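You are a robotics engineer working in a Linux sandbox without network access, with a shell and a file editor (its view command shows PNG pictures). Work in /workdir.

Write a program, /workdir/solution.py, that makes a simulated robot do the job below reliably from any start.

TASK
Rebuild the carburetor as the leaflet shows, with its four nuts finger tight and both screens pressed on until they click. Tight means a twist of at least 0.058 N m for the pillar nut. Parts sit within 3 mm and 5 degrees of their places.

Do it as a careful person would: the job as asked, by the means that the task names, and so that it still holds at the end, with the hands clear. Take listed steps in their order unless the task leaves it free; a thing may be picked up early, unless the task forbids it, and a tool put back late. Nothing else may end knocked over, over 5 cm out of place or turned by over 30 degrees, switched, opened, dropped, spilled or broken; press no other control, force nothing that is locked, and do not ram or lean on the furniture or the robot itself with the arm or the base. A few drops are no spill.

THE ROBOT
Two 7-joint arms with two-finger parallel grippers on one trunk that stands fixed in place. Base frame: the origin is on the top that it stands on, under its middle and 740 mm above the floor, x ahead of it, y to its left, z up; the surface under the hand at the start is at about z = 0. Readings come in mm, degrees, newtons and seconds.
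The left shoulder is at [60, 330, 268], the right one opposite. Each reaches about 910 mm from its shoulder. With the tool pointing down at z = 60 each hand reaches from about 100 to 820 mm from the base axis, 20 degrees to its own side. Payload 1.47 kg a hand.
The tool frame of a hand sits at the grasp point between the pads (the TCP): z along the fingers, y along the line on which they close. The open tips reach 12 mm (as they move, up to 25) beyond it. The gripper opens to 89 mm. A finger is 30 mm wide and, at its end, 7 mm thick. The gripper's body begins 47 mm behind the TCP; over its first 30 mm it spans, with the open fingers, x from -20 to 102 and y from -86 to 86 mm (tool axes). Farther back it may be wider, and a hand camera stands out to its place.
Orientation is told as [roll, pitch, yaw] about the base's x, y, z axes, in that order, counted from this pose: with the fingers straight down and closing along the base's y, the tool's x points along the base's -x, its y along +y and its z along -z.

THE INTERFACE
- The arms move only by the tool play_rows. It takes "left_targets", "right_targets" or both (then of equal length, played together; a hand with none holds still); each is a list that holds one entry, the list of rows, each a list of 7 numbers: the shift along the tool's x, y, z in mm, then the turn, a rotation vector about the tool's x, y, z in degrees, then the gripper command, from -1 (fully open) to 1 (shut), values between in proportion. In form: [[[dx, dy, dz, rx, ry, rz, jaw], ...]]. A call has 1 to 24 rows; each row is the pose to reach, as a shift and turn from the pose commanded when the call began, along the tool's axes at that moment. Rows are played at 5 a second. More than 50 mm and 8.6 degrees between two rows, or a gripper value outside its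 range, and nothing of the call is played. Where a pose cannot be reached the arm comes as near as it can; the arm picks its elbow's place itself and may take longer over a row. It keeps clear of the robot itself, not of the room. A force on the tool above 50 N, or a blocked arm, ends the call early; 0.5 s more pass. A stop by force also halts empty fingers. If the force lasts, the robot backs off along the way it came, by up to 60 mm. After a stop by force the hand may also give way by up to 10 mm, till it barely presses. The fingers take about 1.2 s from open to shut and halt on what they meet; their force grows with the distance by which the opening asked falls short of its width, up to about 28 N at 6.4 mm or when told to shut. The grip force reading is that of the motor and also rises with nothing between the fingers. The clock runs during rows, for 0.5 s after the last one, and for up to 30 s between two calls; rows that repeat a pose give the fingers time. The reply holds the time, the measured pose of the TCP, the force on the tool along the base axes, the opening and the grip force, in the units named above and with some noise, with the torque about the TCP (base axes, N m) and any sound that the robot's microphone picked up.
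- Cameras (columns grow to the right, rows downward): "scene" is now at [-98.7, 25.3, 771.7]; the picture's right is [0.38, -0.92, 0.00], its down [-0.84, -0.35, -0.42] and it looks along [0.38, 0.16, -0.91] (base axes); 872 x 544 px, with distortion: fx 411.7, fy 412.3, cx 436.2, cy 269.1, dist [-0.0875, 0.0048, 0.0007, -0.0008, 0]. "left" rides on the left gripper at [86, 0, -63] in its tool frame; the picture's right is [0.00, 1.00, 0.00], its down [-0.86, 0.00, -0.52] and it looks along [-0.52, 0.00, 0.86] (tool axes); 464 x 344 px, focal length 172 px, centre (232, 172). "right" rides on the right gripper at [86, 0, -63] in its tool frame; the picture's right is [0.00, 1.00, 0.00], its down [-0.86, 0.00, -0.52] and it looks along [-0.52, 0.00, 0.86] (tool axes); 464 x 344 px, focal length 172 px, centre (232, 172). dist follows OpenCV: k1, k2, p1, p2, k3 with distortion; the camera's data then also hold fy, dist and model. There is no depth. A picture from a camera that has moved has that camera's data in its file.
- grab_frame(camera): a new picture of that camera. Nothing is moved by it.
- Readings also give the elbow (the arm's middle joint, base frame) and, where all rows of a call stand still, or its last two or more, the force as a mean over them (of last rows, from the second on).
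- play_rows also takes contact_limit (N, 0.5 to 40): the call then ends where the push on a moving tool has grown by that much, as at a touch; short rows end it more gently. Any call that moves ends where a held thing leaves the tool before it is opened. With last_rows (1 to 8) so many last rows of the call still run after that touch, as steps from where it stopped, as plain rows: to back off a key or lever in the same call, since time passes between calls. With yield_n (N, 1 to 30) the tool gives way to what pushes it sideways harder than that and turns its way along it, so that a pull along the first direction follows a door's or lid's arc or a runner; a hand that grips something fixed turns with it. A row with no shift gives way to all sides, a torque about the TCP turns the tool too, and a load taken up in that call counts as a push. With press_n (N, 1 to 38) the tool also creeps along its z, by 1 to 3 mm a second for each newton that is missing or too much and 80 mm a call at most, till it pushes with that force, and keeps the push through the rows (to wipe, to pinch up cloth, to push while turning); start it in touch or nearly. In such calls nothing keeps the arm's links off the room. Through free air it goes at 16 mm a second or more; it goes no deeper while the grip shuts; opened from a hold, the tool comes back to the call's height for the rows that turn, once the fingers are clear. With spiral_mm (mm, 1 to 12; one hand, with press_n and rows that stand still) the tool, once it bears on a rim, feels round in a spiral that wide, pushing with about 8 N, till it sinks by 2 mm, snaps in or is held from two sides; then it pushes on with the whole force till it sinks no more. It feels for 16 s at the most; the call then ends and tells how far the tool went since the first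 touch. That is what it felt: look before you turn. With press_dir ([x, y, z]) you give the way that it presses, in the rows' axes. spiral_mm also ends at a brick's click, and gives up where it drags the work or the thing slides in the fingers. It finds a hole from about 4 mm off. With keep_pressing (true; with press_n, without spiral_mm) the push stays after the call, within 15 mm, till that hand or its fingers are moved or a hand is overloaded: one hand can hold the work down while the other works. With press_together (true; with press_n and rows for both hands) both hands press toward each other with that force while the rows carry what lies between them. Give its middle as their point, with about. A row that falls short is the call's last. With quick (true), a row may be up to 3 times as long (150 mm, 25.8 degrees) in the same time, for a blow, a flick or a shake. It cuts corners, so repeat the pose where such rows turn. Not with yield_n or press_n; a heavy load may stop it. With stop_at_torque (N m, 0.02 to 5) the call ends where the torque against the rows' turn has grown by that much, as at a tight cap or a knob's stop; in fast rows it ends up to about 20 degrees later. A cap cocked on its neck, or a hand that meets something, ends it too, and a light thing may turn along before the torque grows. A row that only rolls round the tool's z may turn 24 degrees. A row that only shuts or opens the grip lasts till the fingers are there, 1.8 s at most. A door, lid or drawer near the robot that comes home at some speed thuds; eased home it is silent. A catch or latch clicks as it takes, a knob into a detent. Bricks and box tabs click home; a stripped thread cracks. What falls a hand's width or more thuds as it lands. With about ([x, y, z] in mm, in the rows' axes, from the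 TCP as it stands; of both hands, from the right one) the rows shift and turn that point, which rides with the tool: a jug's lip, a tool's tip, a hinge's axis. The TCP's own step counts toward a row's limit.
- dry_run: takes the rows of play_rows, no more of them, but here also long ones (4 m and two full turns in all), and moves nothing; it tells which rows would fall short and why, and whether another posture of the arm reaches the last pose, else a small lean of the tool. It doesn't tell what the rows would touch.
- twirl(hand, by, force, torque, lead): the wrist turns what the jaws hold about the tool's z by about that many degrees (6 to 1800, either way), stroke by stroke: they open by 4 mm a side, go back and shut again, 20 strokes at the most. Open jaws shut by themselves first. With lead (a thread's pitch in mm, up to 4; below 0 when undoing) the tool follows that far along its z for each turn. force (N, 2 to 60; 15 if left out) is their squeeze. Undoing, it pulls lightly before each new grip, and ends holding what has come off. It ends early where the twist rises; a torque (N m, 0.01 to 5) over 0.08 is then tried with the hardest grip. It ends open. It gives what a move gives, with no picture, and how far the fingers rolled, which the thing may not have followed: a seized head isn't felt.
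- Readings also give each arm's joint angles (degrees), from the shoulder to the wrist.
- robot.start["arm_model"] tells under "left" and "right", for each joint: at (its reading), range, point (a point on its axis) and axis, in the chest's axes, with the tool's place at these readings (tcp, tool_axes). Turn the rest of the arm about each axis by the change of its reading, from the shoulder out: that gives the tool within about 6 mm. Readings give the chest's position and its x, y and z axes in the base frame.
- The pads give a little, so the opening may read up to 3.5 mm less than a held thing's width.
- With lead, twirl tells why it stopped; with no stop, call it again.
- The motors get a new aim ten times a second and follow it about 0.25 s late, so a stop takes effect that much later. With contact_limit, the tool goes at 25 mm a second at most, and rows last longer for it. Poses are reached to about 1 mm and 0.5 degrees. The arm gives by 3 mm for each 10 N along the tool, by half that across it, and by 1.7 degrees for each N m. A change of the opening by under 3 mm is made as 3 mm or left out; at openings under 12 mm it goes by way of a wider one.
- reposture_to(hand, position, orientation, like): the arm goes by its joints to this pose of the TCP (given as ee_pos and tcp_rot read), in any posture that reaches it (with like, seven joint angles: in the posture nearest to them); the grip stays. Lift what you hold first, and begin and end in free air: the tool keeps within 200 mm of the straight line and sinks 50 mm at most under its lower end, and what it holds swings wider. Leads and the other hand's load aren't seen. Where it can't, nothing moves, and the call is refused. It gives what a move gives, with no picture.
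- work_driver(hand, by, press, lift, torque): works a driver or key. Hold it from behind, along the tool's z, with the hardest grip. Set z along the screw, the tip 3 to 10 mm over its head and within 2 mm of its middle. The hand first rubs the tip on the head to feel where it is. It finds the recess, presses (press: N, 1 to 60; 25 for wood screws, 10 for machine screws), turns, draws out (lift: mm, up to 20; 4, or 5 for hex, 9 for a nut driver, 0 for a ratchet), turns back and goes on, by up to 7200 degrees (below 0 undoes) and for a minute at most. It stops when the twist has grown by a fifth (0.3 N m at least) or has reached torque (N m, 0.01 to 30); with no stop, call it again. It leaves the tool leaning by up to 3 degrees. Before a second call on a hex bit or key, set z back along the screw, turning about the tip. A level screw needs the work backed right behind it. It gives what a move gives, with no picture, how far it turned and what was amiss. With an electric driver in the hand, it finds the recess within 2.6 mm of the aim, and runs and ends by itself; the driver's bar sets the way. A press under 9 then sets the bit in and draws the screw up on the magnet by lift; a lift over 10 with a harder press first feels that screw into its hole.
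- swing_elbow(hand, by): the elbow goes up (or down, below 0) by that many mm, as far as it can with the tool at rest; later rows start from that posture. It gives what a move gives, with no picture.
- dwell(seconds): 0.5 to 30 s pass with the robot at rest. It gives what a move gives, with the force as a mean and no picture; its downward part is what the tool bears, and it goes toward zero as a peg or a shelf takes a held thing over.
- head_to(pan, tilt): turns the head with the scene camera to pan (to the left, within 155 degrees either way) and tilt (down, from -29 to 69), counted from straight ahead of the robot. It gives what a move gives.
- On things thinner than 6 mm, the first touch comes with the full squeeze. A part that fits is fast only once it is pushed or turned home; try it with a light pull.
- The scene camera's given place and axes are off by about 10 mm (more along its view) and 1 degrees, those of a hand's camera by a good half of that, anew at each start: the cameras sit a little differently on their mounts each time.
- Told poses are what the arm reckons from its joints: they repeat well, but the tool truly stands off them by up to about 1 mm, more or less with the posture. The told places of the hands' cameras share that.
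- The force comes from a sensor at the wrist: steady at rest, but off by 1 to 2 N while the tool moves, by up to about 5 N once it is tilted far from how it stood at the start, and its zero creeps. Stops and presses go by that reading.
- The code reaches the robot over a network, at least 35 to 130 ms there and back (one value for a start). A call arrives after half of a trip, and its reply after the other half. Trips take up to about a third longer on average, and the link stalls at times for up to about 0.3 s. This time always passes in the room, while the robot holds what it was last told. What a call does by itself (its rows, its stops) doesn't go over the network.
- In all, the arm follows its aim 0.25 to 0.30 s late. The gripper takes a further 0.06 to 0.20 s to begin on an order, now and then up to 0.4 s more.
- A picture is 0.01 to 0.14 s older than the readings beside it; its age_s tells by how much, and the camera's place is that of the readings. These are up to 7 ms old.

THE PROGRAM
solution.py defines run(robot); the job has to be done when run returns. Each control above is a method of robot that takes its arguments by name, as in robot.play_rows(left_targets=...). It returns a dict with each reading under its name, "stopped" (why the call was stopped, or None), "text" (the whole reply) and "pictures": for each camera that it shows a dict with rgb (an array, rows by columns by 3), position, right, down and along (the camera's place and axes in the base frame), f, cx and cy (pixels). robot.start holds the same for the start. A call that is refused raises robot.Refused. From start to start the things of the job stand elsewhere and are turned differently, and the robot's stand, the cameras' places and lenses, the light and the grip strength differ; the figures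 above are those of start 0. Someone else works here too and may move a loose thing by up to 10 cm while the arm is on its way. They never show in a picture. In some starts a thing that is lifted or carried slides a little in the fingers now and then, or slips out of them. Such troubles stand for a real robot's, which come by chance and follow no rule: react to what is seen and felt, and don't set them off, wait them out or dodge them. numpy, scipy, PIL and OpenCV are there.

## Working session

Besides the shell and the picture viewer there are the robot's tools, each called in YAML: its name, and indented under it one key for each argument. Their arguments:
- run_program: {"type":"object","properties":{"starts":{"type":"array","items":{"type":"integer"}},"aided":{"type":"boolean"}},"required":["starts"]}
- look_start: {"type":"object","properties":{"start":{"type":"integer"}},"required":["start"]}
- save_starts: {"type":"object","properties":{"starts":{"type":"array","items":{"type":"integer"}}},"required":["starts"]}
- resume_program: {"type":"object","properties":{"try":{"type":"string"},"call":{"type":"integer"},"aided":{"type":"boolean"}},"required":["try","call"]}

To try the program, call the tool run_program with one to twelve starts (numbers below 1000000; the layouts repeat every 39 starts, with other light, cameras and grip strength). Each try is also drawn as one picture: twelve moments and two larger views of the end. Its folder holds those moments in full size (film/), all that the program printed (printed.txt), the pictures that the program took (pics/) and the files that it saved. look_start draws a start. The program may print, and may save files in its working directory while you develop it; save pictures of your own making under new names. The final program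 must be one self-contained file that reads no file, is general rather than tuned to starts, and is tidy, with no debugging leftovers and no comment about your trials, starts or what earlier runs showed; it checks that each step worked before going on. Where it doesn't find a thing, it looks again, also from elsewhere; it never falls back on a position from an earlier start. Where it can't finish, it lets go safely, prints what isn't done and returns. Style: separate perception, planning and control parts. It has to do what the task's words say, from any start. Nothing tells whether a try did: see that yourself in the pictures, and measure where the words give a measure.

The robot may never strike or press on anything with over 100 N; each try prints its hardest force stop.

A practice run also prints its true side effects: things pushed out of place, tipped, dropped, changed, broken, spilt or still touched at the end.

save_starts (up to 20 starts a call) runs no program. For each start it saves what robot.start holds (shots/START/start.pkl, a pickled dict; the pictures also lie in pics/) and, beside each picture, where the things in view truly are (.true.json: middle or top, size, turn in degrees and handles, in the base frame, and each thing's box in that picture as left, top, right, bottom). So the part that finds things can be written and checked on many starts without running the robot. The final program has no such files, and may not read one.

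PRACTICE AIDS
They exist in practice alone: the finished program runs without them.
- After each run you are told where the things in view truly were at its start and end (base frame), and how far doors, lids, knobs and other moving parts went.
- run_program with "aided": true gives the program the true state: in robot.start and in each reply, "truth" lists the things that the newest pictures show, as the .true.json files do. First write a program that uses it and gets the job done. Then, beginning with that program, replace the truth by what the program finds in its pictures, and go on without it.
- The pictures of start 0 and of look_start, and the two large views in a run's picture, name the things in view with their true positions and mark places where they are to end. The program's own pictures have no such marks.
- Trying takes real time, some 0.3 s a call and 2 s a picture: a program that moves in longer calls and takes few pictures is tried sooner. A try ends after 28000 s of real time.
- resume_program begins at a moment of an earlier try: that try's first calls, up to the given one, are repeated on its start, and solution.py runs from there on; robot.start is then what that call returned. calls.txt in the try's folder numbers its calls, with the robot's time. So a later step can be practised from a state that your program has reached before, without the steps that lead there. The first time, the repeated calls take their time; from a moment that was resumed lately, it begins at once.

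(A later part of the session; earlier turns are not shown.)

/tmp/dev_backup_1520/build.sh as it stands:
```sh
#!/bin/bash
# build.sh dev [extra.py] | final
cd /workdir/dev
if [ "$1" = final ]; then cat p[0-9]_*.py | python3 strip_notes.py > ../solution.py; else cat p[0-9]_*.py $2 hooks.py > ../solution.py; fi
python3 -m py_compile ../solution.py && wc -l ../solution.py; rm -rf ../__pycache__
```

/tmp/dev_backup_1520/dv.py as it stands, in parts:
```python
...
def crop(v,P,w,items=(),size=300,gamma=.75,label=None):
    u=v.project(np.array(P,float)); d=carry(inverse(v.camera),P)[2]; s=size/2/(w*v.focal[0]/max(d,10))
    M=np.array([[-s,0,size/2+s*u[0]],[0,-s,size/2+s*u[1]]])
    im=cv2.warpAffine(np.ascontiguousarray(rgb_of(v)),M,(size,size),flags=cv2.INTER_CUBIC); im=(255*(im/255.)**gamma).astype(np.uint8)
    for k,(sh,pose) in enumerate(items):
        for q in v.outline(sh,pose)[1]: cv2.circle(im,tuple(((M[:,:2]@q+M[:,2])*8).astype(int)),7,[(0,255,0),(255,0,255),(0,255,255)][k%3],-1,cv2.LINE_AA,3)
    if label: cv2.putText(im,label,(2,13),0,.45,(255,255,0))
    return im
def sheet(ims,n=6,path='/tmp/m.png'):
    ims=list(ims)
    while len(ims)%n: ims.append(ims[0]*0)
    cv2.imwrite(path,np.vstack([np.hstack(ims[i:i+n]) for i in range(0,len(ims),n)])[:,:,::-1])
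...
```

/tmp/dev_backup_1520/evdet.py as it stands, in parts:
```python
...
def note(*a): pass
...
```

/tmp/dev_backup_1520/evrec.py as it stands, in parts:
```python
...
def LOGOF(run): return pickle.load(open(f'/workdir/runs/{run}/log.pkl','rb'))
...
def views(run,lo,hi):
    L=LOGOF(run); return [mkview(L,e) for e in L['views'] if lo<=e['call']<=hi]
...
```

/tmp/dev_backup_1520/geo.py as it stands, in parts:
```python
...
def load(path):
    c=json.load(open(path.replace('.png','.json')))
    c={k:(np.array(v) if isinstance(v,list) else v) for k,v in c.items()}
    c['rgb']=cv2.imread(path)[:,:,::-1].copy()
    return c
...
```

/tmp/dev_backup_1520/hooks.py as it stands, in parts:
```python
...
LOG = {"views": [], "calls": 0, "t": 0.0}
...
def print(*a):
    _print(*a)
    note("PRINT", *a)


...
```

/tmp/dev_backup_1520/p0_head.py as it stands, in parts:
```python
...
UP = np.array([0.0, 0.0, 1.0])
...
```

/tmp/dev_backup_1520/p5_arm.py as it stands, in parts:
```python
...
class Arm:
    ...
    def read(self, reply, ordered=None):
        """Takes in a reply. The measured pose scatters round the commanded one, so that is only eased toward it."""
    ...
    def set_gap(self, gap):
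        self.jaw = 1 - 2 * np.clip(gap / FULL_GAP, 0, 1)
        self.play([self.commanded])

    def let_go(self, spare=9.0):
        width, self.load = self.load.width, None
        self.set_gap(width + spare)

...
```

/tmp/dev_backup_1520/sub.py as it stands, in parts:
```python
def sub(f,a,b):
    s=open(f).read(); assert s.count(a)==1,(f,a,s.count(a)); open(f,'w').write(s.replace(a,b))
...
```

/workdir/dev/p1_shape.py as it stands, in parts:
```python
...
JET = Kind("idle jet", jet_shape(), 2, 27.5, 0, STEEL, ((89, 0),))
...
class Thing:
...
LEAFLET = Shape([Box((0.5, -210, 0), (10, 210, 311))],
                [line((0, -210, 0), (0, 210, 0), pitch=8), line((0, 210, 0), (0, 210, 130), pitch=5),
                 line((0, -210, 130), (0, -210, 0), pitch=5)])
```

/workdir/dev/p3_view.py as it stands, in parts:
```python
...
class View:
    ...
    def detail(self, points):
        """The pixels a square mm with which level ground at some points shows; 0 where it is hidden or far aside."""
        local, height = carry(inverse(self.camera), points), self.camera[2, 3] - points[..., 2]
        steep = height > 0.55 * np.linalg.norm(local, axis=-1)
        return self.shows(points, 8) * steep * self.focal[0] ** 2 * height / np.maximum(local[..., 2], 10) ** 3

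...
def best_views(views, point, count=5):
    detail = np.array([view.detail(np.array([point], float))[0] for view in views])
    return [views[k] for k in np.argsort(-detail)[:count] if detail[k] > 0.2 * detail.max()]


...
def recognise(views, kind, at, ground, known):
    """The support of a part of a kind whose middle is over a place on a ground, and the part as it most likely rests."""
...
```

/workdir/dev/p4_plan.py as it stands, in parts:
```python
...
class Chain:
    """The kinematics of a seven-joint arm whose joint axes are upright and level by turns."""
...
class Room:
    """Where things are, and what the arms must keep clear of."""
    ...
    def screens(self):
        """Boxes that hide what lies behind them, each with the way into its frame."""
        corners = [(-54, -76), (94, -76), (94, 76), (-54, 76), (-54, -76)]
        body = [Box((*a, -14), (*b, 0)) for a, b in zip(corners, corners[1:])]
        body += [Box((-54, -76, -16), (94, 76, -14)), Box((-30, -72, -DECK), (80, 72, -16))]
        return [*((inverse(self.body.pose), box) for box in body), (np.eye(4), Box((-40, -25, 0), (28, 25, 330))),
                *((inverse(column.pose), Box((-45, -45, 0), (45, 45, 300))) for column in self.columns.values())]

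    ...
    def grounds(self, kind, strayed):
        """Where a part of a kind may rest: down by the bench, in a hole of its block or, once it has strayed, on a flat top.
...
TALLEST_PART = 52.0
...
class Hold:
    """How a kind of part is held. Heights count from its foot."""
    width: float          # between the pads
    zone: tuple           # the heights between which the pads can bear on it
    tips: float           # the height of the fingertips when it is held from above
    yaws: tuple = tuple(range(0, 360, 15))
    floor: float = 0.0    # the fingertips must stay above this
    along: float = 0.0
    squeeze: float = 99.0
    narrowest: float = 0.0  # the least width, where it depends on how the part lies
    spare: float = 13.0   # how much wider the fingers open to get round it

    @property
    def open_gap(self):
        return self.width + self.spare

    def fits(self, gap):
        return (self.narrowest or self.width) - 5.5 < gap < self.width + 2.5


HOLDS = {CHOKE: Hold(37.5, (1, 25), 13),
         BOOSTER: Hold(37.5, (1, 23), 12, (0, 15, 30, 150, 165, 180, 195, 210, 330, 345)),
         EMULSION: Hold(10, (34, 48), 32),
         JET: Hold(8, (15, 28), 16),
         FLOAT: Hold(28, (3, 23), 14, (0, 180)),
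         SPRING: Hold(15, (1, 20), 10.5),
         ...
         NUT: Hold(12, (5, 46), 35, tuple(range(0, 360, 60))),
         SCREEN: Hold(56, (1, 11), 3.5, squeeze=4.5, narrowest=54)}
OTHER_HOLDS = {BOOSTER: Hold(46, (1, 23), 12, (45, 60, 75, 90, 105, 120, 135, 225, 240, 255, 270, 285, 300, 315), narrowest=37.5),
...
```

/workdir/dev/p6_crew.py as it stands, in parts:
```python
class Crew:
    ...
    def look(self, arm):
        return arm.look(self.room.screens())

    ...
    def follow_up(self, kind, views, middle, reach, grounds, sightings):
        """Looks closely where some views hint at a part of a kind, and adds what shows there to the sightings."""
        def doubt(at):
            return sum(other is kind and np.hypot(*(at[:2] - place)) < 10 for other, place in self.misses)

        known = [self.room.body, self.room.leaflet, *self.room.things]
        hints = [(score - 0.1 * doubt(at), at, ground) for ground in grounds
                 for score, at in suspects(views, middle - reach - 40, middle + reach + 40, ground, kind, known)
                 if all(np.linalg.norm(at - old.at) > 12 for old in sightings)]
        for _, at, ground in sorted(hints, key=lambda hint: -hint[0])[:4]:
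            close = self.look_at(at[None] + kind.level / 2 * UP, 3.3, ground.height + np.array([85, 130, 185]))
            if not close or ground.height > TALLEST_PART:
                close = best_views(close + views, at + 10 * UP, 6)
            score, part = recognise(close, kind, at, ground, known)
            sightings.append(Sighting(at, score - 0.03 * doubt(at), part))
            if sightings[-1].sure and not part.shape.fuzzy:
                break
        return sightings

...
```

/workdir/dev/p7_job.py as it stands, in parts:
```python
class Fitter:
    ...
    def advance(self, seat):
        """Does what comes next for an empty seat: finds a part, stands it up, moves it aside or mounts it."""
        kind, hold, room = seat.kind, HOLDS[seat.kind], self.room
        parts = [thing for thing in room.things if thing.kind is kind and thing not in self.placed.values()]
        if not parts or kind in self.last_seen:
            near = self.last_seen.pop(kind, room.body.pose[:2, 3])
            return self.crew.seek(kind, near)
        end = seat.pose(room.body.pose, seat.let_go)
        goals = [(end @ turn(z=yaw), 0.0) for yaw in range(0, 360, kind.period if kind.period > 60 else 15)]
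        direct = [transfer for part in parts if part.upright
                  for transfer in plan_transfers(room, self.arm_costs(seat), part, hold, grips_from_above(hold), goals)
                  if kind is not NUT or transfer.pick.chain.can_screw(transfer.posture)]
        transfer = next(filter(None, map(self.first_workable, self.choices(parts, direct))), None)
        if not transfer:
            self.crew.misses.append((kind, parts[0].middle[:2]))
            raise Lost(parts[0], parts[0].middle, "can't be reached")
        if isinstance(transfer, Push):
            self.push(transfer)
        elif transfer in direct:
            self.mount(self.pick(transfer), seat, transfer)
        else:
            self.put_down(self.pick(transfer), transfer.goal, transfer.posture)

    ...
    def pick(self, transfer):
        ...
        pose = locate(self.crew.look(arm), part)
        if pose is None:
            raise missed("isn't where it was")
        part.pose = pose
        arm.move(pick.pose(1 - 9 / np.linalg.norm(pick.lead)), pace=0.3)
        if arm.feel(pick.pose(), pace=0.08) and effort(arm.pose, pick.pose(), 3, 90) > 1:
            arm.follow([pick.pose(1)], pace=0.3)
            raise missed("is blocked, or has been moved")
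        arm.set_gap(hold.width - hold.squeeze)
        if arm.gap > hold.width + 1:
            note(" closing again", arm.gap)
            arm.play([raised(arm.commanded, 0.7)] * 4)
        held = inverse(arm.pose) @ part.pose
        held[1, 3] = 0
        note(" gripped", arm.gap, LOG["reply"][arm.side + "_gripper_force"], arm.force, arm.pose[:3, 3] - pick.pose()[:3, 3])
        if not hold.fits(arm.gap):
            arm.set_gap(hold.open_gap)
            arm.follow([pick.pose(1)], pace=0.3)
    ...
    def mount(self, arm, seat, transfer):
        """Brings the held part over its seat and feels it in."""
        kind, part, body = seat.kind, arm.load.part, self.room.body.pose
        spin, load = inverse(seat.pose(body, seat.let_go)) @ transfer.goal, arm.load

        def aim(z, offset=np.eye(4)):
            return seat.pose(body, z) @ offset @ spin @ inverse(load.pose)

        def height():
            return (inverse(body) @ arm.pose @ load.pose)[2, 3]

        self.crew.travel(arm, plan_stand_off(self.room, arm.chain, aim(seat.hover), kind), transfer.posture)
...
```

```bash
cd /workdir/dev; cat evrec.py; grep -n "class Ground" -A32 p3_view.py; grep -n "def best_views" -A14 p3_view.py; grep -n "def recognise" -A50 p3_view.py; grep -n "class Sighting" -A22 p3_view.py
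```

```text
exec(open('dv.py').read())
import re,functools
def note(*a): pass
@functools.lru_cache(None)
def LOGOF(run): return pickle.load(open(f'/workdir/runs/{run}/log.pkl','rb'))
def mkview(L,e):
    p=dict(e['picture']); p['rgb']=cv2.imdecode(p['rgb'],1)
    v=View(p,e['tool']@L['mounts'][e['side']],e['tool'],e['gap']); v.rgb=p['rgb']; v.e=e; v.side=e['side']; v.call=e['call']; v.white=L['whites'][e['side']]
    return v
def views(run,lo,hi):
    L=LOGOF(run); return [mkview(L,e) for e in L['views'] if lo<=e['call']<=hi]
def recs(kind,runs):
    """all close looks for a kind: run, call, at, n views, best score"""
    out=[]
    for run in runs:
        for l in open(f'/workdir/runs/{run}/notes.txt'):
            m=re.match(r'\[(\d+) \d+s\]\s+recognise '+kind+r' \[\s*([-\d.]+)\s+([-\d.]+)\s*\] (\d+) (.*)',l)
            if m:
                sc=[float(x) for x in re.findall(r'float64\(([-\d.]+)\)',m[5])]
                out.append((run,int(m[1]),(float(m[2]),float(m[3])),int(m[4]),max(sc,default=0)))
    return out
def close_of(rec):
    run,call,at,n,_=rec; L=LOGOF(run)
    return [mkview(L,e) for e in [e for e in L['views'] if e['call']<=call][-n:]]
R35=[f'035_start{s}' for s in (2,7,12,6,19,5,16,11)]
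def state(run,call):
    kinds={k.name:k for k in LARGE_KINDS+SMALL_KINDS}
    class U(pickle.Unpickler):
        def persistent_load(self,i):
            return {"kind":lambda n:kinds[n],"shape":lambda n:kinds[n].shape,"robot":lambda n:None,"seat":lambda n:[s for st in STEPS for s in st][n],"class":lambda n:globals()[n]}[i[0]](i[1])
    c=max(int(p[p.rindex('_')+1:-4]) for p in glob.glob(f'/workdir/runs/{run}/state_*.pkl') if int(p[p.rindex('_')+1:-4])<=call)
    f=U(open(f'/workdir/runs/{run}/state_{c}.pkl','rb')).load()
    old=f.room; room=Room([a.chain for a in f.crew.arms],old.body.pose); room.leaflet=Thing(LEAFLET,old.leaflet.pose)
    room.things=[Thing(t.kind.shape if t.upright else t.kind.shape.fallen,t.pose,t.kind) for t in old.things]
    f.room=f.crew.room=room
    return f
233:def best_views(views, point, count=5):
234-    detail = np.array([view.detail(np.array([point], float))[0] for view in views])
235-    return [views[k] for k in np.argsort(-detail)[:count] if detail[k] > 0.2 * detail.max()]
236-
237-
238-class Overlay:
239-    """Many views laid over each other on a level plane: what lies at its height adds up, the rest is blurred."""
240-
241-    def __init__(self, views, chart, floor=0.0):
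242-        self.chart, self.floor, self.patches = chart, floor, []
243-        self.weight, coarse = np.full(chart.size[::-1], 0.05, np.float32), chart.points(floor + 22)[2::5, 2::5]
244-        for view in views:
245-            detail = cv2.erode(np.minimum(view.detail(coarse), 1).astype(np.float32), np.ones((3, 3)))
246-            x, y, width, height = cv2.boundingRect((detail > 0.12).astype(np.uint8))
247-            if width:
484:def recognise(views, kind, at, ground, known):
485-    """The support of a part of a kind whose middle is over a place on a ground, and the part as it most likely rests."""
486-    others, fits = [thing for thing in known if thing is not ground.thing], []
487-
488-    def consider(part, handicap=0.0):
489-        if has_its_colour(views, kind, part.pose) and has_room(part, others):
490-            fits.append((own_support(views, part) - handicap, part))
491-
492-    for fall in (None, *ground.falls):
493-        shape = kind.shape.fallen if fall else kind.shape
494-        rest = shape.resting(*fall) if fall else shift(*-shape.bounds.middle[:2])
495-        yaws = range(0, 360 if fall else kind.period or 1, 6)
496-        rough, _ = search(views, shape, shift(*at) @ rest, 7.5, 1.5, yaws)
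497-        for flip in (0, 180) if fall else (0,):
498-            start = tipped(rough, carry(rough, shape.bounds.middle), flip * UP)
499-            pose, score = examine(views, shape, start, 5, range(-6, 7, 2) if len(yaws) > 1 else (0,))
500-            part = Thing(shape, shape.grounded(pose, ground.height) if fall else pose, kind)
501-            if ground.holds(part.middle):
502-                consider(part)
503-            if 0.15 < score < 0.7 and (kind in LARGE_KINDS) == part.upright and touches(part, known):
504-                leaning = propped(views, part, ground.height)
505-                if touches(leaning, known):
506-                    consider(leaning, 0.1)
507-    note("  recognise", kind.name, at, len(views), [(round(float(s), 2), round(lean(t.pose))) for s, t in fits])
508-    return max(fits, key=lambda fit: fit[0], default=(0.0, None))
509-
510-
511-def shows_seated(view, kind, pose):
512-    """Whether a view from close above shows a part in its seat. The spring lies too deep to be seen."""
513-    top = carry(pose, [(x, y, kind.level) for x in (-2, 0, 2) for y in (-2, 0, 2)])
514-    if kind is CHOKE:
515-        far_wall = top[4] + kind.shape.radius * unit((top[4] - view.camera[:3, 3]) * [1, 1, 0])
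516-        above, below = (colour([view], far_wall + np.outer(depths, UP))[0] for depths in ((4, 7, 10), (-3, -6, -9)))
517-        return below < above - 0.22
518-    if kind in (EMULSION, JET):
519-        return colour([view], top)[0] > -0.95
520-    if kind is PLUNGER:
521-        return colour([view], top)[1] > 0.25
522-    fitted = refine([view], kind.shape, pose, (1, 1, 1.5, 0, 0, 2 * (kind.period > 60)))
523-    score = support([view], kind.shape, fitted)[0]
524-    note("  seated", fitted[:3, 3] - pose[:3, 3], wrap(heading(fitted) - heading(pose)), score)
525-    return kind is SPRING or score > 0.5
526-
527-
528-def find_leaflet(views, body):
529-    """The pose of the leaflet that leans behind the body. Its paper gives back more blue than the wood round it."""
530-    foot, edges = body @ shift(240, 0, 5 - DECK), LEAFLET.edges
531-    close = {view for y in (-260, -130, 130, 260) for view in best_views(views, carry(foot, (0, y, 0)), 4)}
532-    shifts, inward = Chart((-36, -120), (30, 120), 3).points().reshape(-1, 3), 3 * np.cross((1, 0, 0), edges[:, 3:6])
533-    poses = [foot @ turn(z=yaw) @ LEAFLET_LEAN for yaw in np.arange(-6, 6.1, 1)]
534-    contrast = np.zeros((len(poses), len(shifts)))
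459:class Sighting:
460-    """What a close look at a place showed."""
461-    at: np.ndarray
462-    score: float
463-    part: Thing
464-
465-    @property
466-    def likely(self):
467-        return self.score > 0.3 and (self.score > 0.36 or self.part.kind in SMALL_KINDS)
468-
469-    @property
470-    def sure(self):
471-        return self.score > 0.42 and (self.score > 0.52 or self.part.kind in SMALL_KINDS)
472-
473-
474-def propped(views, part, floor):
475-    """The part as it fits the views best if it leans, with one side on a level surface."""
476-    trials = [part.shape.grounded(tipped(part.pose, part.middle, tilt * turn(z=way)[:3, 0]), floor)
477-              for tilt in (10, 20, 30) for way in range(0, 360, 45)]
478-    yaws = (0, -10, 10) if part.kind.period or not part.upright else (0,)
479-    starts = sorted((search(views, part.shape, pose, 12, 2.0, yaws) for pose in trials), key=lambda start: -start[1])
480-    poses = [refine(views, part.shape, pose, (3, 3, 3, 5, 5, 5), (4, 3, 2, 1.5, 1.5)) for pose, _ in starts[:3]]
481-    return Thing(part.shape, max(poses, key=lambda pose: support(views, part.shape, pose)[0]), part.kind)
```

```bash
cd /workdir; grep -B6 -A14 "gripped 53.3 0.0" runs/03[37]_start*/notes.txt | cut -c1-220; grep -c "closing again" runs/03[379]_start*/notes.txt | grep -v ":0"; grep -h "recognise idle" runs/039_start22/notes.txt runs/039_start61/notes.txt | cut -c1-200
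```

```text
runs/037_start23/notes.txt-[547 1550s]   dry run: left hand would fall short: row 9, 10, 11, 12, 13, 14, 15, 16, 17, 18, 19, 20, 21, 22 (row 9: the arm would meet the robot's body; short by 62.0 mm and 164.0 degrees; ano
runs/037_start23/notes.txt-[548 1550s]   dry run: left hand would fall short: row 9, 10, 11 (row 9: the arm would meet the robot's body; short by 62.0 mm and 164.0 degrees; another posture of the arm reaches the last pos
runs/037_start23/notes.txt-[549 1550s]   dry run: left hand would fall short: row 10, 11, 12, 13, 14, 15, 18, 19, 20, 21, 22, 23, 24 (row 10: the arm would meet the robot's body; short by 71.0 mm and 171.0 degrees; anoth
runs/037_start23/notes.txt-[550 1550s]   dry run: left hand would fall short: row 10, 11 (row 10: the arm would meet the robot's body; short by 71.0 mm and 171.0 degrees; another posture of the arm reaches the last pose)
runs/037_start23/notes.txt-[551 1550s] PLAN screen [ 269. -135.] left 0.55 0.0 lean 0 0 lead [ 0.  0. 32.] gap 69.0 to [305. 120. 153.] [-83.  -8.  16. 110.   2.  77.  98.]
runs/037_start23/notes.txt-[554 1560s]  seen [0.87 0.69 0.  ] 0.0 0.66
runs/037_start23/notes.txt:[557 1566s]  gripped 53.3 0.0 [-0.7 -0.5  0.7] [ 0.15  0.71 -0.4 ]
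runs/037_start23/notes.txt-[559 1569s]   after slip 51.5 53.3 0.1
runs/037_start23/notes.txt-[559 1569s] PRINT Setback: the screen slipped out of the fingers.
runs/037_start23/notes.txt-[559 1569s] SETBACK [ 270.  -134.3   57.8] 51.5
runs/037_start23/notes.txt-[569 1594s]   suspects screen [(0.79, array([ 267., -142.,    0.]))]
runs/037_start23/notes.txt-[569 1594s]   suspects screen [(0.18, array([ 405., -192.,   22.]))]
runs/037_start23/notes.txt-[573 1600s]   recognise screen [ 267.31 -142.      0.  ] 2 [(0.77, 0)]
runs/037_start23/notes.txt-[573 1600s] FOUND screen [ 267.22 -141.91   10.21] 0 0.77
runs/037_start23/notes.txt-[574 1600s] PLAN screen [ 267. -142.] right 0.54 0.0 lean 0 0 lead [ 0.  0. 32.] gap 69.0 to [305. 120. 153.] [  6. -50.  55. 170.  49.  56.  17.]
runs/037_start23/notes.txt-[576 1605s]  seen [-0.69  0.3   0.29] 0.0 0.74
runs/037_start23/notes.txt-[579 1610s]  gripped 52.8 2.7 [-0.4  0.4  2.1] [ 0.06 -0.09  0.5 ]
runs/037_start23/notes.txt-[583 1618s]   in hand 0.26 -0.5 0.32
runs/037_start23/notes.txt-[583 1618s]  held [-0.72  0.24 -0.09] 52.5
runs/037_start23/notes.txt-[583 1618s]  site [0.32 0.27 0.01] 0.36
runs/037_start23/notes.txt-[586 1624s]  lowered False [0. 0.] [ 0.2   0.36 40.38] [-0.1  0.5  0.5]
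runs/033_start15/notes.txt:1
runs/033_start3/notes.txt:1
runs/033_start7/notes.txt:1
runs/033_start9/notes.txt:1
runs/037_start21/notes.txt:1
runs/037_start22/notes.txt:1
runs/037_start23/notes.txt:1
runs/037_start24/notes.txt:1
[75 162s]   recognise idle jet [350.45 104.4    8.  ] 4 [(0.37, 0)]
[88 194s]   recognise idle jet [323.27 -50.14   8.  ] 4 [(0.1, 0), (-0.05, 65)]
[95 217s]   recognise idle jet [459.39 111.27   0.  ] 2 [(0.27, 0), (0.16, 89), (0.07, 84)]
[99 224s]   recognise idle jet [451.75 412.88   0.  ] 2 [(0.01, 89), (-0.09, 89), (-0.01, 89)]
[73 156s]   recognise idle jet [349.84 105.65   8.  ] 4 [(0.43, 0)]
```

```bash
cd /workdir/dev; sed -n 395,457p p3_view.py; cat hooks.py
```

```text
    return chosen


def flank_support(views, shape, pose):
    """The support that crisp edges give to the weaker of a lying thing's two flanks."""
    across, votes, sides = np.cross(UP, shape.lengthwise(pose)) @ pose[:3, :3], [[0, 0]], [[True, False]]
    for view in views:
        edges, uv, normal = view.outline(shape, pose)
        if len(edges):
            votes.append((sample(view.crisp, uv[None])[0] * doubled(normal)).sum(1))
            sides.append(edges[:, :3] @ across > 0)
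    votes, sides = np.concatenate(votes), np.concatenate(sides)
    return min(votes[sides].mean(), votes[~sides].mean())


def own_support(views, part):
    """A part's support, less what it owes to lines that run on past both its ends, or to a shadow beside an edge."""
    here, *beyond = support(views, part.shape, part.pose, np.outer((0, 1, -1), part.shape.lengthwise(part.pose)))
    thin = part.kind in SMALL_KINDS and part.on_side and not part.shape.fuzzy
    return min(here - max(0.0, min(beyond)), flank_support(views, part.shape, part.pose) if thin else 1.0)


def has_room(part, things):
    """Whether a part can be where it is without lying inside some things."""
    core = carry(part.pose, part.shape.core)
    return all((thing.distance(core) < -2).mean() < 0.05 for thing in things)


def touches(part, things):
    return any(thing.distance(carry(part.pose, part.shape.fallen.edges[:, :3])).min() < 3 for thing in things)


def suspects(views, low, high, ground, kind, known):
    """Places on a ground, between two corners, where a part of a kind may stand or lie, each with its support."""
    if ground.thing:
        middle, span = ground.thing.middle[:2], np.linalg.norm(ground.thing.shape.bounds.half[:2])
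        low, high = np.maximum(low, middle - span - 40), np.minimum(high, middle + span + 40)
    if (high - low).min() < 40:
        return []
    others = [thing for thing in known if thing is not ground.thing]
    overlay = Overlay(views, Chart(low, high, 1.25 if kind in SMALL_KINDS else 2.0), ground.height)
    points = overlay.chart.points(ground.height)
    free = ground.holds(points) & ~covered(others, points, 2)
    trials = [(kind.shape, pose, trial_yaws(kind)) for pose in overlay.standing(kind, free, *((16, 8) if kind in SMALL_KINDS else (5, 20)))]
    for fall in ground.falls:
        shape = kind.shape.fallen
        trials += [(shape, pose, range(-12, 13, 4)) for pose in overlay.lying(shape, shape.resting(*fall), free, 8)]
    fits = []
    for shape, pose, yaws in trials:
        close = best_views(views, carry(pose, shape.bounds.middle), 6)
        if close:
            part = Thing(shape, examine(close, shape, pose, 5, yaws)[0], kind)
            may_lean = part.upright and kind in LARGE_KINDS
            if has_its_colour(close, kind, part.pose) and (may_lean or has_room(part, others) and ground.holds(part.middle)):
                fits.append((own_support(close, part) * trust(close), np.r_[part.middle[:2], ground.height]))
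    places = []
    for score, at in sorted(fits, key=lambda fit: -fit[0]):
        if score > 0.17 and all(np.linalg.norm(at - other) > 12 for _, other in places):
            places.append((score, at))
    note("  suspects", kind.name, [(round(float(score), 2), at.round()) for score, at in places[:4]])
    return places




# ---- development hooks (not part of the final program) ----
import copyreg as _copyreg, pickle as _pickle, time as _time, traceback as _traceback
np.set_printoptions(precision=2, suppress=True, linewidth=170)
LOG = {"views": [], "calls": 0, "t": 0.0}


_print = print


def print(*a):
    _print(*a)
    note("PRINT", *a)


def _save_state(keep):

    class P(_pickle.Pickler):
        def persistent_id(self, o):
            if isinstance(o, Kind): return ("kind", o.name)
            if isinstance(o, Seat): return ("seat", [s for st in STEPS for s in st].index(o))
            if isinstance(o, _Spy): return ("robot", 0)
            if isinstance(o, Shape):
                for k in LARGE_KINDS + SMALL_KINDS:
                    if o is k.shape: return ("shape", k.name)
            if isinstance(o, type) and o.__name__ in globals() and globals()[o.__name__] is o and o.__module__ == __name__: return ("class", o.__name__)
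            return None

        def reducer_override(self, o):
            if type(o).__module__ == __name__ and not isinstance(o, type) and type(o).__name__ != "function":
                return _copyreg._reconstructor, (type(o), object, None), o.__dict__
            return NotImplemented
    with open(f"state_{LOG['calls']}.pkl", "wb") as out:
        P(out).dump(keep)


def resumed(robot, run, call):
    import glob
    kinds = {k.name: k for k in LARGE_KINDS + SMALL_KINDS}

    class U(_pickle.Unpickler):
        def persistent_load(self, i):
            return {"kind": lambda n: kinds[n], "shape": lambda n: kinds[n].shape, "robot": lambda n: robot, "seat": lambda n: [s for st in STEPS for s in st][n], "class": lambda n: globals()[n]}[i[0]](i[1])
    f = U(open(f"/workdir/runs/{run}/state_{call}.pkl", "rb")).load()
    LOG["crew"], LOG["calls"] = f.crew, call
    for a in f.crew.arms:
        a.read(robot.start)
    robot.start.setdefault("pictures", {})["left"] = robot.grab_frame(camera="left")["pictures"]["left"]
    return f


def note(*a):
    if a[0] == "checkpoint":
        return _save_state(a[1])
    with open("notes.txt", "a") as out:
        _print(f"[{LOG['calls']} {LOG['t']:.0f}s]", *[np.round(x, 2) if isinstance(x, (float, np.floating)) else x for x in a], file=out)


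class _Spy:
    def __init__(self, robot):
        self._r, self.start, self.Refused = robot, robot.start, robot.Refused

    def __getattr__(self, name):
        def call(**k):
            LOG["calls"] += 1
            try:
                r = getattr(self._r, name)(**k)
            except self.Refused as e:
                LOG["calls"] -= 1
                note("REFUSED", name, str(e)[:200])
                raise
            LOG["t"] = r.get("t", LOG["t"])
            if name == "grab_frame":
                LOG["picture"] = r["pictures"][k["camera"]]
            else:
                LOG["reply"] = r
            if "passed its limit" in (r.get("stopped") or ""):
                note("FORCE STOP", name, r["stopped"][:110])
            return r
        return call


_look = Arm.look


def _logged_look(self, screens=()):
    LOG["tag"] = __import__("sys")._getframe(2).f_code.co_name
    v = _look(self, screens)
    p = dict(LOG["picture"])
    p["rgb"] = cv2.imencode(".png", p["rgb"])[1]
    LOG["views"].append(dict(call=LOG["calls"], side=self.side, tool=v.tool, pose=self.pose, gap=self.gap, picture=p, posture=self.posture, mount=self.mount, tag=LOG.get("tag")))
    return v


Arm.look = _logged_look
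Arm.force = property(lambda self: np.array(LOG["reply"].get(self.side + "_ft_force", 0)))
_init = Crew.__init__


def _logged_init(self, robot):
    LOG["crew"] = self
    _init(self, robot)


Crew.__init__ = _logged_init
_run = run


def run(robot):
    t0 = _time.time()
    try:
        _run(_Spy(robot))
    except Exception:
        note('CRASH', _traceback.format_exc()[-1500:]); _print(_traceback.format_exc().strip().split("\n")[-1][-90:])
    finally:
        f = LOG.get("crew")
        out = dict(views=LOG["views"], start={k: v for k, v in robot.start.items() if k != "pictures"})
        if f is not None and hasattr(f, "room"):
            out.update(body=f.room.body.pose, mounts={a.side: a.mount for a in f.arms}, whites={a.side: a.white for a in f.arms}, leaflet=f.room.leaflet.pose)
        _pickle.dump(out, open("log.pkl", "wb"))
        note("real", _time.time() - t0, "cpu", _time.process_time(), "wall", _time.strftime("%H:%M:%S"))
```

```bash
cd /workdir/dev; cat dv.py | head -40; ls ../runs | grep 039; cat > /tmp/a.py <<'E'
exec(open('evrec.py').read())
run='039_start14'
L=LOGOF(run)
es=[e for e in L['views'] if 47<e['gap']<54]
print([(e['call'],e['gap']) for e in es])
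ims=[]
for e in es[:6]:
    im=cv2.imdecode(e['picture']['rgb'],1)
    ims.append(cv2.resize(im[130:290,140:324],None,fx=3,fy=3,interpolation=cv2.INTER_CUBIC)[...,::-1])
cv2.imwrite('/tmp/m.png',np.vstack([np.hstack(ims[:3]),np.hstack(ims[3:6])]))
E
python3 - < /tmp/a.py
```

```text
import sys,pickle,glob,json,os
os.environ.setdefault('OMP_NUM_THREADS','1')
for f in sorted(glob.glob('/workdir/dev/p[0-9]*.py')): exec(compile(open(f).read(),f,'exec'))
np.set_printoptions(precision=2,suppress=True,linewidth=170)
def told(c): return pose_of(c['position'],np.array([c['right'],c['down'],c['along']]).T)
M0={'right':[-3.75,-7.6,9.5,.48,.08,-.26],'left':[1.76,-3.57,.67,-.17,-.7,-.07]}
def oldview(l):
    tag,h,(p,R),c=l[:4]; Rt=told(c)[:3,:3]@CAMERA_MOUNT[:3,:3].T; tool=pose_of(p,Rt); m=M0[h]
    v=View(c,tool@shift(*m[:3])@CAMERA_MOUNT@turn(*m[3:]),tool,88.8); v.rgb=c['rgb']; return v
def rgb_of(v): return np.clip(np.exp(v.tone)-TONE_FLOOR,0,255).astype(np.uint8) if not hasattr(v,'rgb') else v.rgb
def crop(v,P,w,items=(),size=300,gamma=.75,label=None):
    u=v.project(np.array(P,float)); d=carry(inverse(v.camera),P)[2]; s=size/2/(w*v.focal[0]/max(d,10))
    M=np.array([[-s,0,size/2+s*u[0]],[0,-s,size/2+s*u[1]]])
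    im=cv2.warpAffine(np.ascontiguousarray(rgb_of(v)),M,(size,size),flags=cv2.INTER_CUBIC); im=(255*(im/255.)**gamma).astype(np.uint8)
    for k,(sh,pose) in enumerate(items):
        for q in v.outline(sh,pose)[1]: cv2.circle(im,tuple(((M[:,:2]@q+M[:,2])*8).astype(int)),7,[(0,255,0),(255,0,255),(0,255,255)][k%3],-1,cv2.LINE_AA,3)
    if label: cv2.putText(im,label,(2,13),0,.45,(255,255,0))
    return im
def sheet(ims,n=6,path='/tmp/m.png'):
    ims=list(ims)
    while len(ims)%n: ims.append(ims[0]*0)
    cv2.imwrite(path,np.vstack([np.hstack(ims[i:i+n]) for i in range(0,len(ims),n)])[:,:,::-1])
def load(run):
    L=pickle.load(open(glob.glob(f'/workdir/runs/{run}/log.pkl')[-1],'rb')); V=[]
    for e in L['views']:
        p=dict(e['picture']); p['rgb']=cv2.imdecode(p['rgb'],1)
        m=L['mounts'][e['side']] if 'mounts' in L else e['mount']
        v=View(p,e['tool']@m,e['tool'],e['gap']); v.rgb=p['rgb']; v.e=e; v.side=e['side']; v.call=e['call']; V.append(v)
    return L,V
def truth(s):
    T={}
    for c in ('scene','left','right'):
        for t in json.load(open(f'/workdir/shots/{s}/pics/000_{c}.true.json'))['things']: T[(t['name'],tuple(t['centre']))]=t
    return list(T.values())
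def best(V,P,n):
    sc=[]
    for v in V:
        c=carry(inverse(v.camera),P); sc.append(v.shows(np.array([P],float),25)[0]*(c[2]>10)*(v.camera[2,3]-P[2])/c[2]**3*((v.camera[2,3]-P[2])/np.linalg.norm(c))**2)
    return [V[i] for i in np.argsort(sc)[::-1][:n] if sc[i]>0]
039_start14
039_start17
039_start22
039_start23
039_start24
039_start3
039_start61
039_start9
[(86, 52.4), (99, 50.4), (112, 48.0), (125, 52.4), (138, 50.4), (151, 48.4), (186, 49.9), (199, 48.4), (214, 51.9), (227, 49.9), (242, 48.4), (255, 51.9), (271, 49.9), (300, 48.8)]
```

View /tmp/m.png

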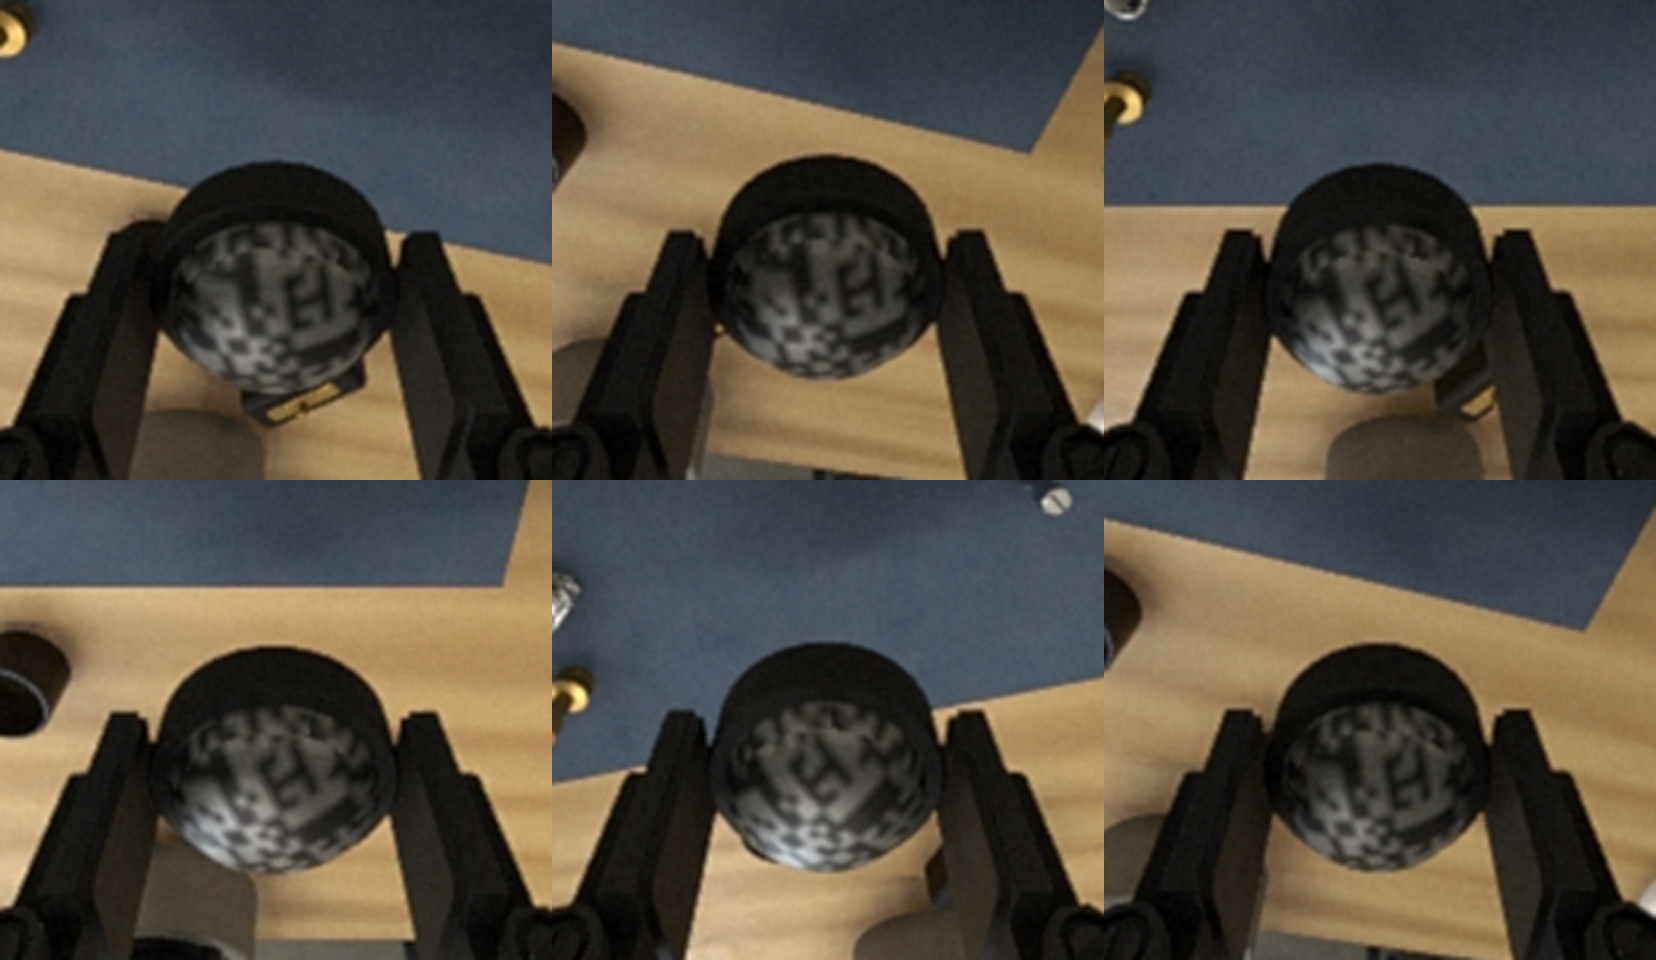

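```bash
cd /workdir; for f in runs/0{22,33,37}_start*/notes.txt; do n=$(grep -c "PLAN screen" $f); s=$(grep -c "Setback: the screen" $f); echo -n "$(echo $f | cut -d/ -f2):$n/$s "; done; echo; grep -h "Setback: the screen\|Setback: a screen" runs/0{22,33,37}_start*/notes.txt | cut -c1-120; echo; grep -h "PRINT Setback: the .* sli" runs/0{22,33,37}_start*/notes.txt | sed 's/.*Setback: //' | sort | uniq -c; grep -h -A12 "PLAN screen" runs/037_start20/notes.txt | cut -c1-170 | tail -28; grep -h -B3 "BAD" runs/039_start*/notes.txt | cut -c1-150
```

```text
022_start0:2/0 022_start1:4/1 022_start10:2/0 022_start11:4/0 022_start13:3/1 022_start16:1/7 022_start18:2/0 022_start5:2/0 033_start12:0/0 033_start14:2/0 033_start15:3/1 033_start17:4/0 033_start19:2/0 033_start2:1/8 033_start3:2/0 033_start4:2/0 033_start6:3/1 033_start7:0/0 033_start8:4/1 033_start9:2/0 037_start20:2/0 037_start21:2/0 037_start22:0/0 037_start23:6/2 037_start24:4/1 037_start25:2/0 037_start26:5/1 037_start27:2/0 
[600 1710s] PRINT Setback: the screen didn't come between the fingers.
[582 1838s] PRINT Setback: the screen didn't come between the fingers.
[498 1944s] PRINT Setback: the screen can't be reached.
[528 2002s] PRINT Setback: the screen can't be reached.
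[557 2055s] PRINT Setback: the screen can't be reached.
[586 2109s] PRINT Setback: the screen can't be reached.
[615 2162s] PRINT Setback: the screen can't be reached.
[644 2216s] PRINT Setback: the screen can't be reached.
[669 2263s] PRINT Setback: the screen can't be reached.
[527 1496s] PRINT Setback: the screen isn't where it was.
[622 1741s] PRINT Setback: the screen slipped out of the fingers.
[629 1756s] PRINT Setback: the screen isn't on its trumpet.
[636 1770s] PRINT Setback: the screen isn't on its trumpet.
[643 1782s] PRINT Setback: the screen isn't on its trumpet.
[650 1795s] PRINT Setback: the screen isn't on its trumpet.
[657 1807s] PRINT Setback: the screen isn't on its trumpet.
[664 1820s] PRINT Setback: the screen isn't on its trumpet.
[671 1832s] PRINT Setback: the screen isn't on its trumpet.
[679 1755s] PRINT Setback: the screen isn't where it was.
[619 1726s] PRINT Setback: the screen slipped out of the fingers.
[504 1460s] PRINT Setback: the screen slipped out of the fingers.
[559 1569s] PRINT Setback: the screen slipped out of the fingers.
[575 1680s] PRINT Setback: the screen slipped out of the fingers.
[587 1687s] PRINT Setback: the screen slid in the fingers.

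      5 the booster venturi slipped out of the fingers.
      1 the choke tube slipped out of the fingers.
      3 the cover slipped out of the fingers.
      1 the float slipped out of the fingers.
      2 the idle jet slipped out of the fingers.
      4 the pillar nut slipped out of the fingers.
      1 the pump plunger slipped out of the fingers.
      1 the screen slid in the fingers.
      5 the screen slipped out of the fingers.
[540 1538s] PLAN screen [260.  87.] left 0.52 0.0 lean 0 0 lead [ 0.  0. 32.] gap 69.0 to [305. 370. 153.] [ 40. -61. -20. 159. -17.  81. -81.]
[544 1550s]  seen [ 0.42 -0.5   0.  ] 0.0 0.77
[547 1555s]  gripped 50.8 3.0 [-0.9  0.   2.2] [-0.31 -0.23  0.27]
[551 1563s]   in hand 0.36 -0.0 0.36
[551 1563s]  held [ 0.54 -0.24  0.08] 50.4
[551 1563s]  site [-0.28 -0.29  0.3 ] 0.33
[554 1569s]  lowered False [0. 0.] [-0.07  0.21 39.85] [-0.3 -0.3 -0.2]
[555 1571s]  lowered True [0. 0.] [-0.17  0.11 38.05] [-0.9 -0.6 -0.2]
[559 1578s]  touched 58.94
[560 1581s]  pressed True 55.66 [-3.4 -1.6 11.2] snap
[562 1582s] PLAN screen [566. 624.] left 0.53 0.0 lean 0 0 lead [ 0.  0. 32.] gap 69.0 to [305. 280. 153.] [-29. -47.  17. 158.  14.  69. 128.]
[566 1590s]  seen [-0.19 -0.76  0.28] 0.0 0.7
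[569 1596s]  gripped 52.0 1.6 [-0.6 -0.6  0.9] [0.17 0.41 0.5 ]
[574 1606s]   in hand 0.41 -0.5 0.47
[574 1606s]  held [-0.71 -0.21 -0.05] 52.4
[574 1606s]  site [-0.29 -0.24  0.28] 0.36
[577 1612s]  lowered False [0. 0.] [-0.19  0.2  39.57] [-0.2 -0.5  0.1]
[578 1613s]  lowered True [0. 0.] [-0.51 -0.56 35.87] [-1.2 -0.8  0. ]
[582 1621s]  touched 58.77
[584 1625s]  pressed True 56.83 [-10.5  -1.   21.6] snap
[585 1627s] PRINT The carburetor is rebuilt.
[586 1631s] real 2777.85 cpu 73.52 wall 16:10:08
[159 352s] PLAN screen [270.  14.] right 0.45 0.0 lean 0 0 lead [ 0.  0. 32.] gap 69.0 to [220. -61.   0.] [-51.  -8. -13. 110.  -2.  78.  45.]
[159 352s] SQUEEZE 4.5
[162 359s]  seen [-5.03 -0.47  0.  ] 0.0 0.1
[162 359s] BAD 4.5 the screen isn't where it was
--
[114 246s]  seen [-0.23  0.12  0.  ] 0.0 0.69
[117 252s]  gripped 50.8 2.7 [-0.7  0.4  0.9] [-0.09  0.08  0.6 ]
[119 254s]   after slip 51.3 50.8 0.0
[119 254s] BAD 4.5 the screen slipped out of the fingers
--
[161 340s]  seen [-0.22 -0.1   0.  ] 0.0 0.7
[164 346s]  gripped 52.9 1.7 [-1.   0.5  1.3] [0.21 0.23 0.4 ]
[166 349s]   after slip 52.1 52.9 0.1
[166 349s] BAD 4.5 the screen slipped out of the fingers
--
[208 434s]  seen [-0.25 -0.26  0.  ] 0.0 0.71
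[211 440s]  gripped 52.4 2.4 [-0.9 -0.8  2.3] [-0.12 -0.38  1.  ]
[217 455s]   after slip 52.4 52.4 1.7
[217 455s] BAD 4.5 the screen slid in the fingers
--
[216 401s]  seen [ 0.01 -0.09  0.  ] 0.0 0.76
[219 407s]  gripped 50.4 2.5 [-0.3 -0.4  0.9] [-0.08 -0.01  0.4 ]
[221 410s]   after slip 48.8 50.4 0.0
[221 410s] BAD 7 the screen slipped out of the fingers
--
[69 143s]  seen [ 0.41 -1.1   0.57] 0.0 0.75
[72 148s]  gripped 51.9 2.2 [ 0.1 -0.1  1.2] [ 0.34 -0.26  0.2 ]
[78 162s]   after slip 51.5 51.9 1.6
[78 162s] BAD 4.5 the screen slid in the fingers
```

```bash
cd /workdir/dev; cat > /tmp/a.py <<'E'
exec(open('evrec.py').read())
for run,call,at in (('039_start22',75,(350.45,104.4,8.)),('039_start61',73,(349.84,105.65,8.))):
    L=LOGOF(run); V=views(run,0,call)
    chains=[Chain(L['start']['arm_model'][s],np.array(L['start']['chest position'],float)) for s in ('left','right')]
    room=Room(chains,L['body']); room.leaflet=Thing(LEAFLET,L['leaflet'])
    for v in V: v.screens=[*v.screens,*room.screens()]
    g=room.grounds(JET,False)[1]; at=np.array(at)
    known=[room.body,room.leaflet]
    close=V[-4:]
    print(run,[round(float(v.detail(np.array([at+10*UP]))[0]),2) for v in V])
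    print('close',recognise(close,JET,at,g,known)[0])
    for n in (3,4,6): print('best',n,recognise(best_views(V,at+10*UP,n),JET,at,g,known)[0])
    for v in close: print(' single',recognise([v],JET,at,g,known)[0])
    if run=='039_start22':
        sc,part=recognise(close,JET,at,g,known)
        sheet([crop(v,at+12*UP,40,[(part.shape,part.pose)]) for v in close]+[crop(v,at+12*UP,40) for v in close],4)
E
python3 - < /tmp/a.py
```

```text
039_start22 [0.0, 0.0, 0.0, 0.0, 0.0, 0.47, 0.18, 0.18, 0.0, 0.14, 0.0, 0.55, 0.29, 0.16, 0.0, 0.0, 0.5, 0.0, 0.0, 0.0, 0.0, 0.0, 0.0, 0.0, 0.0, 0.0, 0.0, 0.0, 0.0, 0.91, 0.99, 0.0, 0.57]
close 0.3657971168177927
best 3 0.3657971168177927
best 4 0.37771040368806696
best 6 0.5131370922694606
 single 0.5509826999768153
 single 0.364955690226971
 single 0.0
 single 0.4703506934340116
039_start61 [0.0, 0.0, 0.0, 0.0, 0.0, 0.44, 0.0, 0.17, 0.17, 0.0, 0.5, 0.0, 0.27, 0.0, 0.16, 0.0, 0.0, 0.55, 0.0, 0.0, 0.0, 0.0, 0.0, 0.0, 0.0, 0.0, 0.0, 0.0, 0.0, 0.0, 1.1, 0.87, 0.0, 0.54]
close 0.4288615809749467
best 3 0.5564697302465273
best 4 0.49890753664046555
best 6 0.4872741742700742
 single 0.5344086423826453
 single 0.4952354839262576
 single 0.0
 single 0.5827750708560877
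```

```bash
cd /workdir/dev; cp -r /workdir/dev /tmp/dev_backup_1655; cat > /tmp/a.py <<'E'
exec(open('sub.py').read())
sub('p6_crew.py','if not close or ground.height > TALLEST_PART:','if not close or ground.height > TALLEST_PART or ground.thing is self.room.body:')
sub('p4_plan.py','''    squeeze: float = 99.0
    narrowest: float = 0.0  # the least width, where it depends on how the part lies
''','''    squeeze: float = 99.0
    gives: float = 0.0    # how much further a soft part is squashed while it is carried
    narrowest: float = 0.0  # the least width, where it depends on how the part lies
''')
sub('p4_plan.py','''    def fits(self, gap):
        return (self.narrowest or self.width) - 5.5 < gap < self.width + 2.5
''','''    @property
    def pinched(self):
        return self.width - self.gives

    def fits(self, gap):
        return (self.narrowest or self.pinched) - 5.5 < gap < self.pinched + 2.5
''')
sub('p4_plan.py','squeeze=4.5, narrowest=54)','squeeze=4.5, gives=5)')
sub('p7_job.py','''        arm.set_gap(hold.width - hold.squeeze)
        if arm.gap > hold.width + 1:''','''        arm.set_gap(hold.pinched - hold.squeeze)
        if arm.gap > hold.pinched + 1:''')
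sub('p7_job.py','''transfer.posture)
        view = self.crew.look(arm)
        LOG''','''transfer.posture)
        if hold.gives:
            arm.ease_grip(hold.width - hold.squeeze)
            note(" eased", arm.gap, LOG["reply"][arm.side + "_gripper_force"], LOG["reply"]["stopped"])
        view = self.crew.look(arm)
        LOG''')
sub('p7_job.py','''        kind, part, body = seat.kind, arm.load.part, self.room.body.pose
''','''        kind, hold, part, body = seat.kind, HOLDS[seat.kind], arm.load.part, self.room.body.pose
''')
sub('p5_arm.py','''    def let_go(self, spare=9.0):''','''    def ease_grip(self, gap):
        """Lets a squashed part spring back into shape, still holding it."""
        self.set_gap(gap)
        self.load.width = self.gap

    def let_go(self, spare=9.0):''')
E
python3 - < /tmp/a.py; ./build.sh dev; python3 /tmp/u.py | head -30
```

```text
2640 ../solution.py
unused ['persistent_load', 'persistent_id', '_', 'glob', 'reducer_override', 'resumed', '__getattr__']
find_leaflet {'total'}
undefined set()
long lines [(291, 130), (748, 133), (919, 140), (1217, 131), (1265, 128), (1314, 126), (1444, 130), (1644, 126), (1706, 127), (1726, 126), (1773, 132), (1899, 129), (2230, 292), (2356, 150), (2456, 128), (2545, 152), (2562, 207), (2575, 137), (2610, 178), (2638, 158)]
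```

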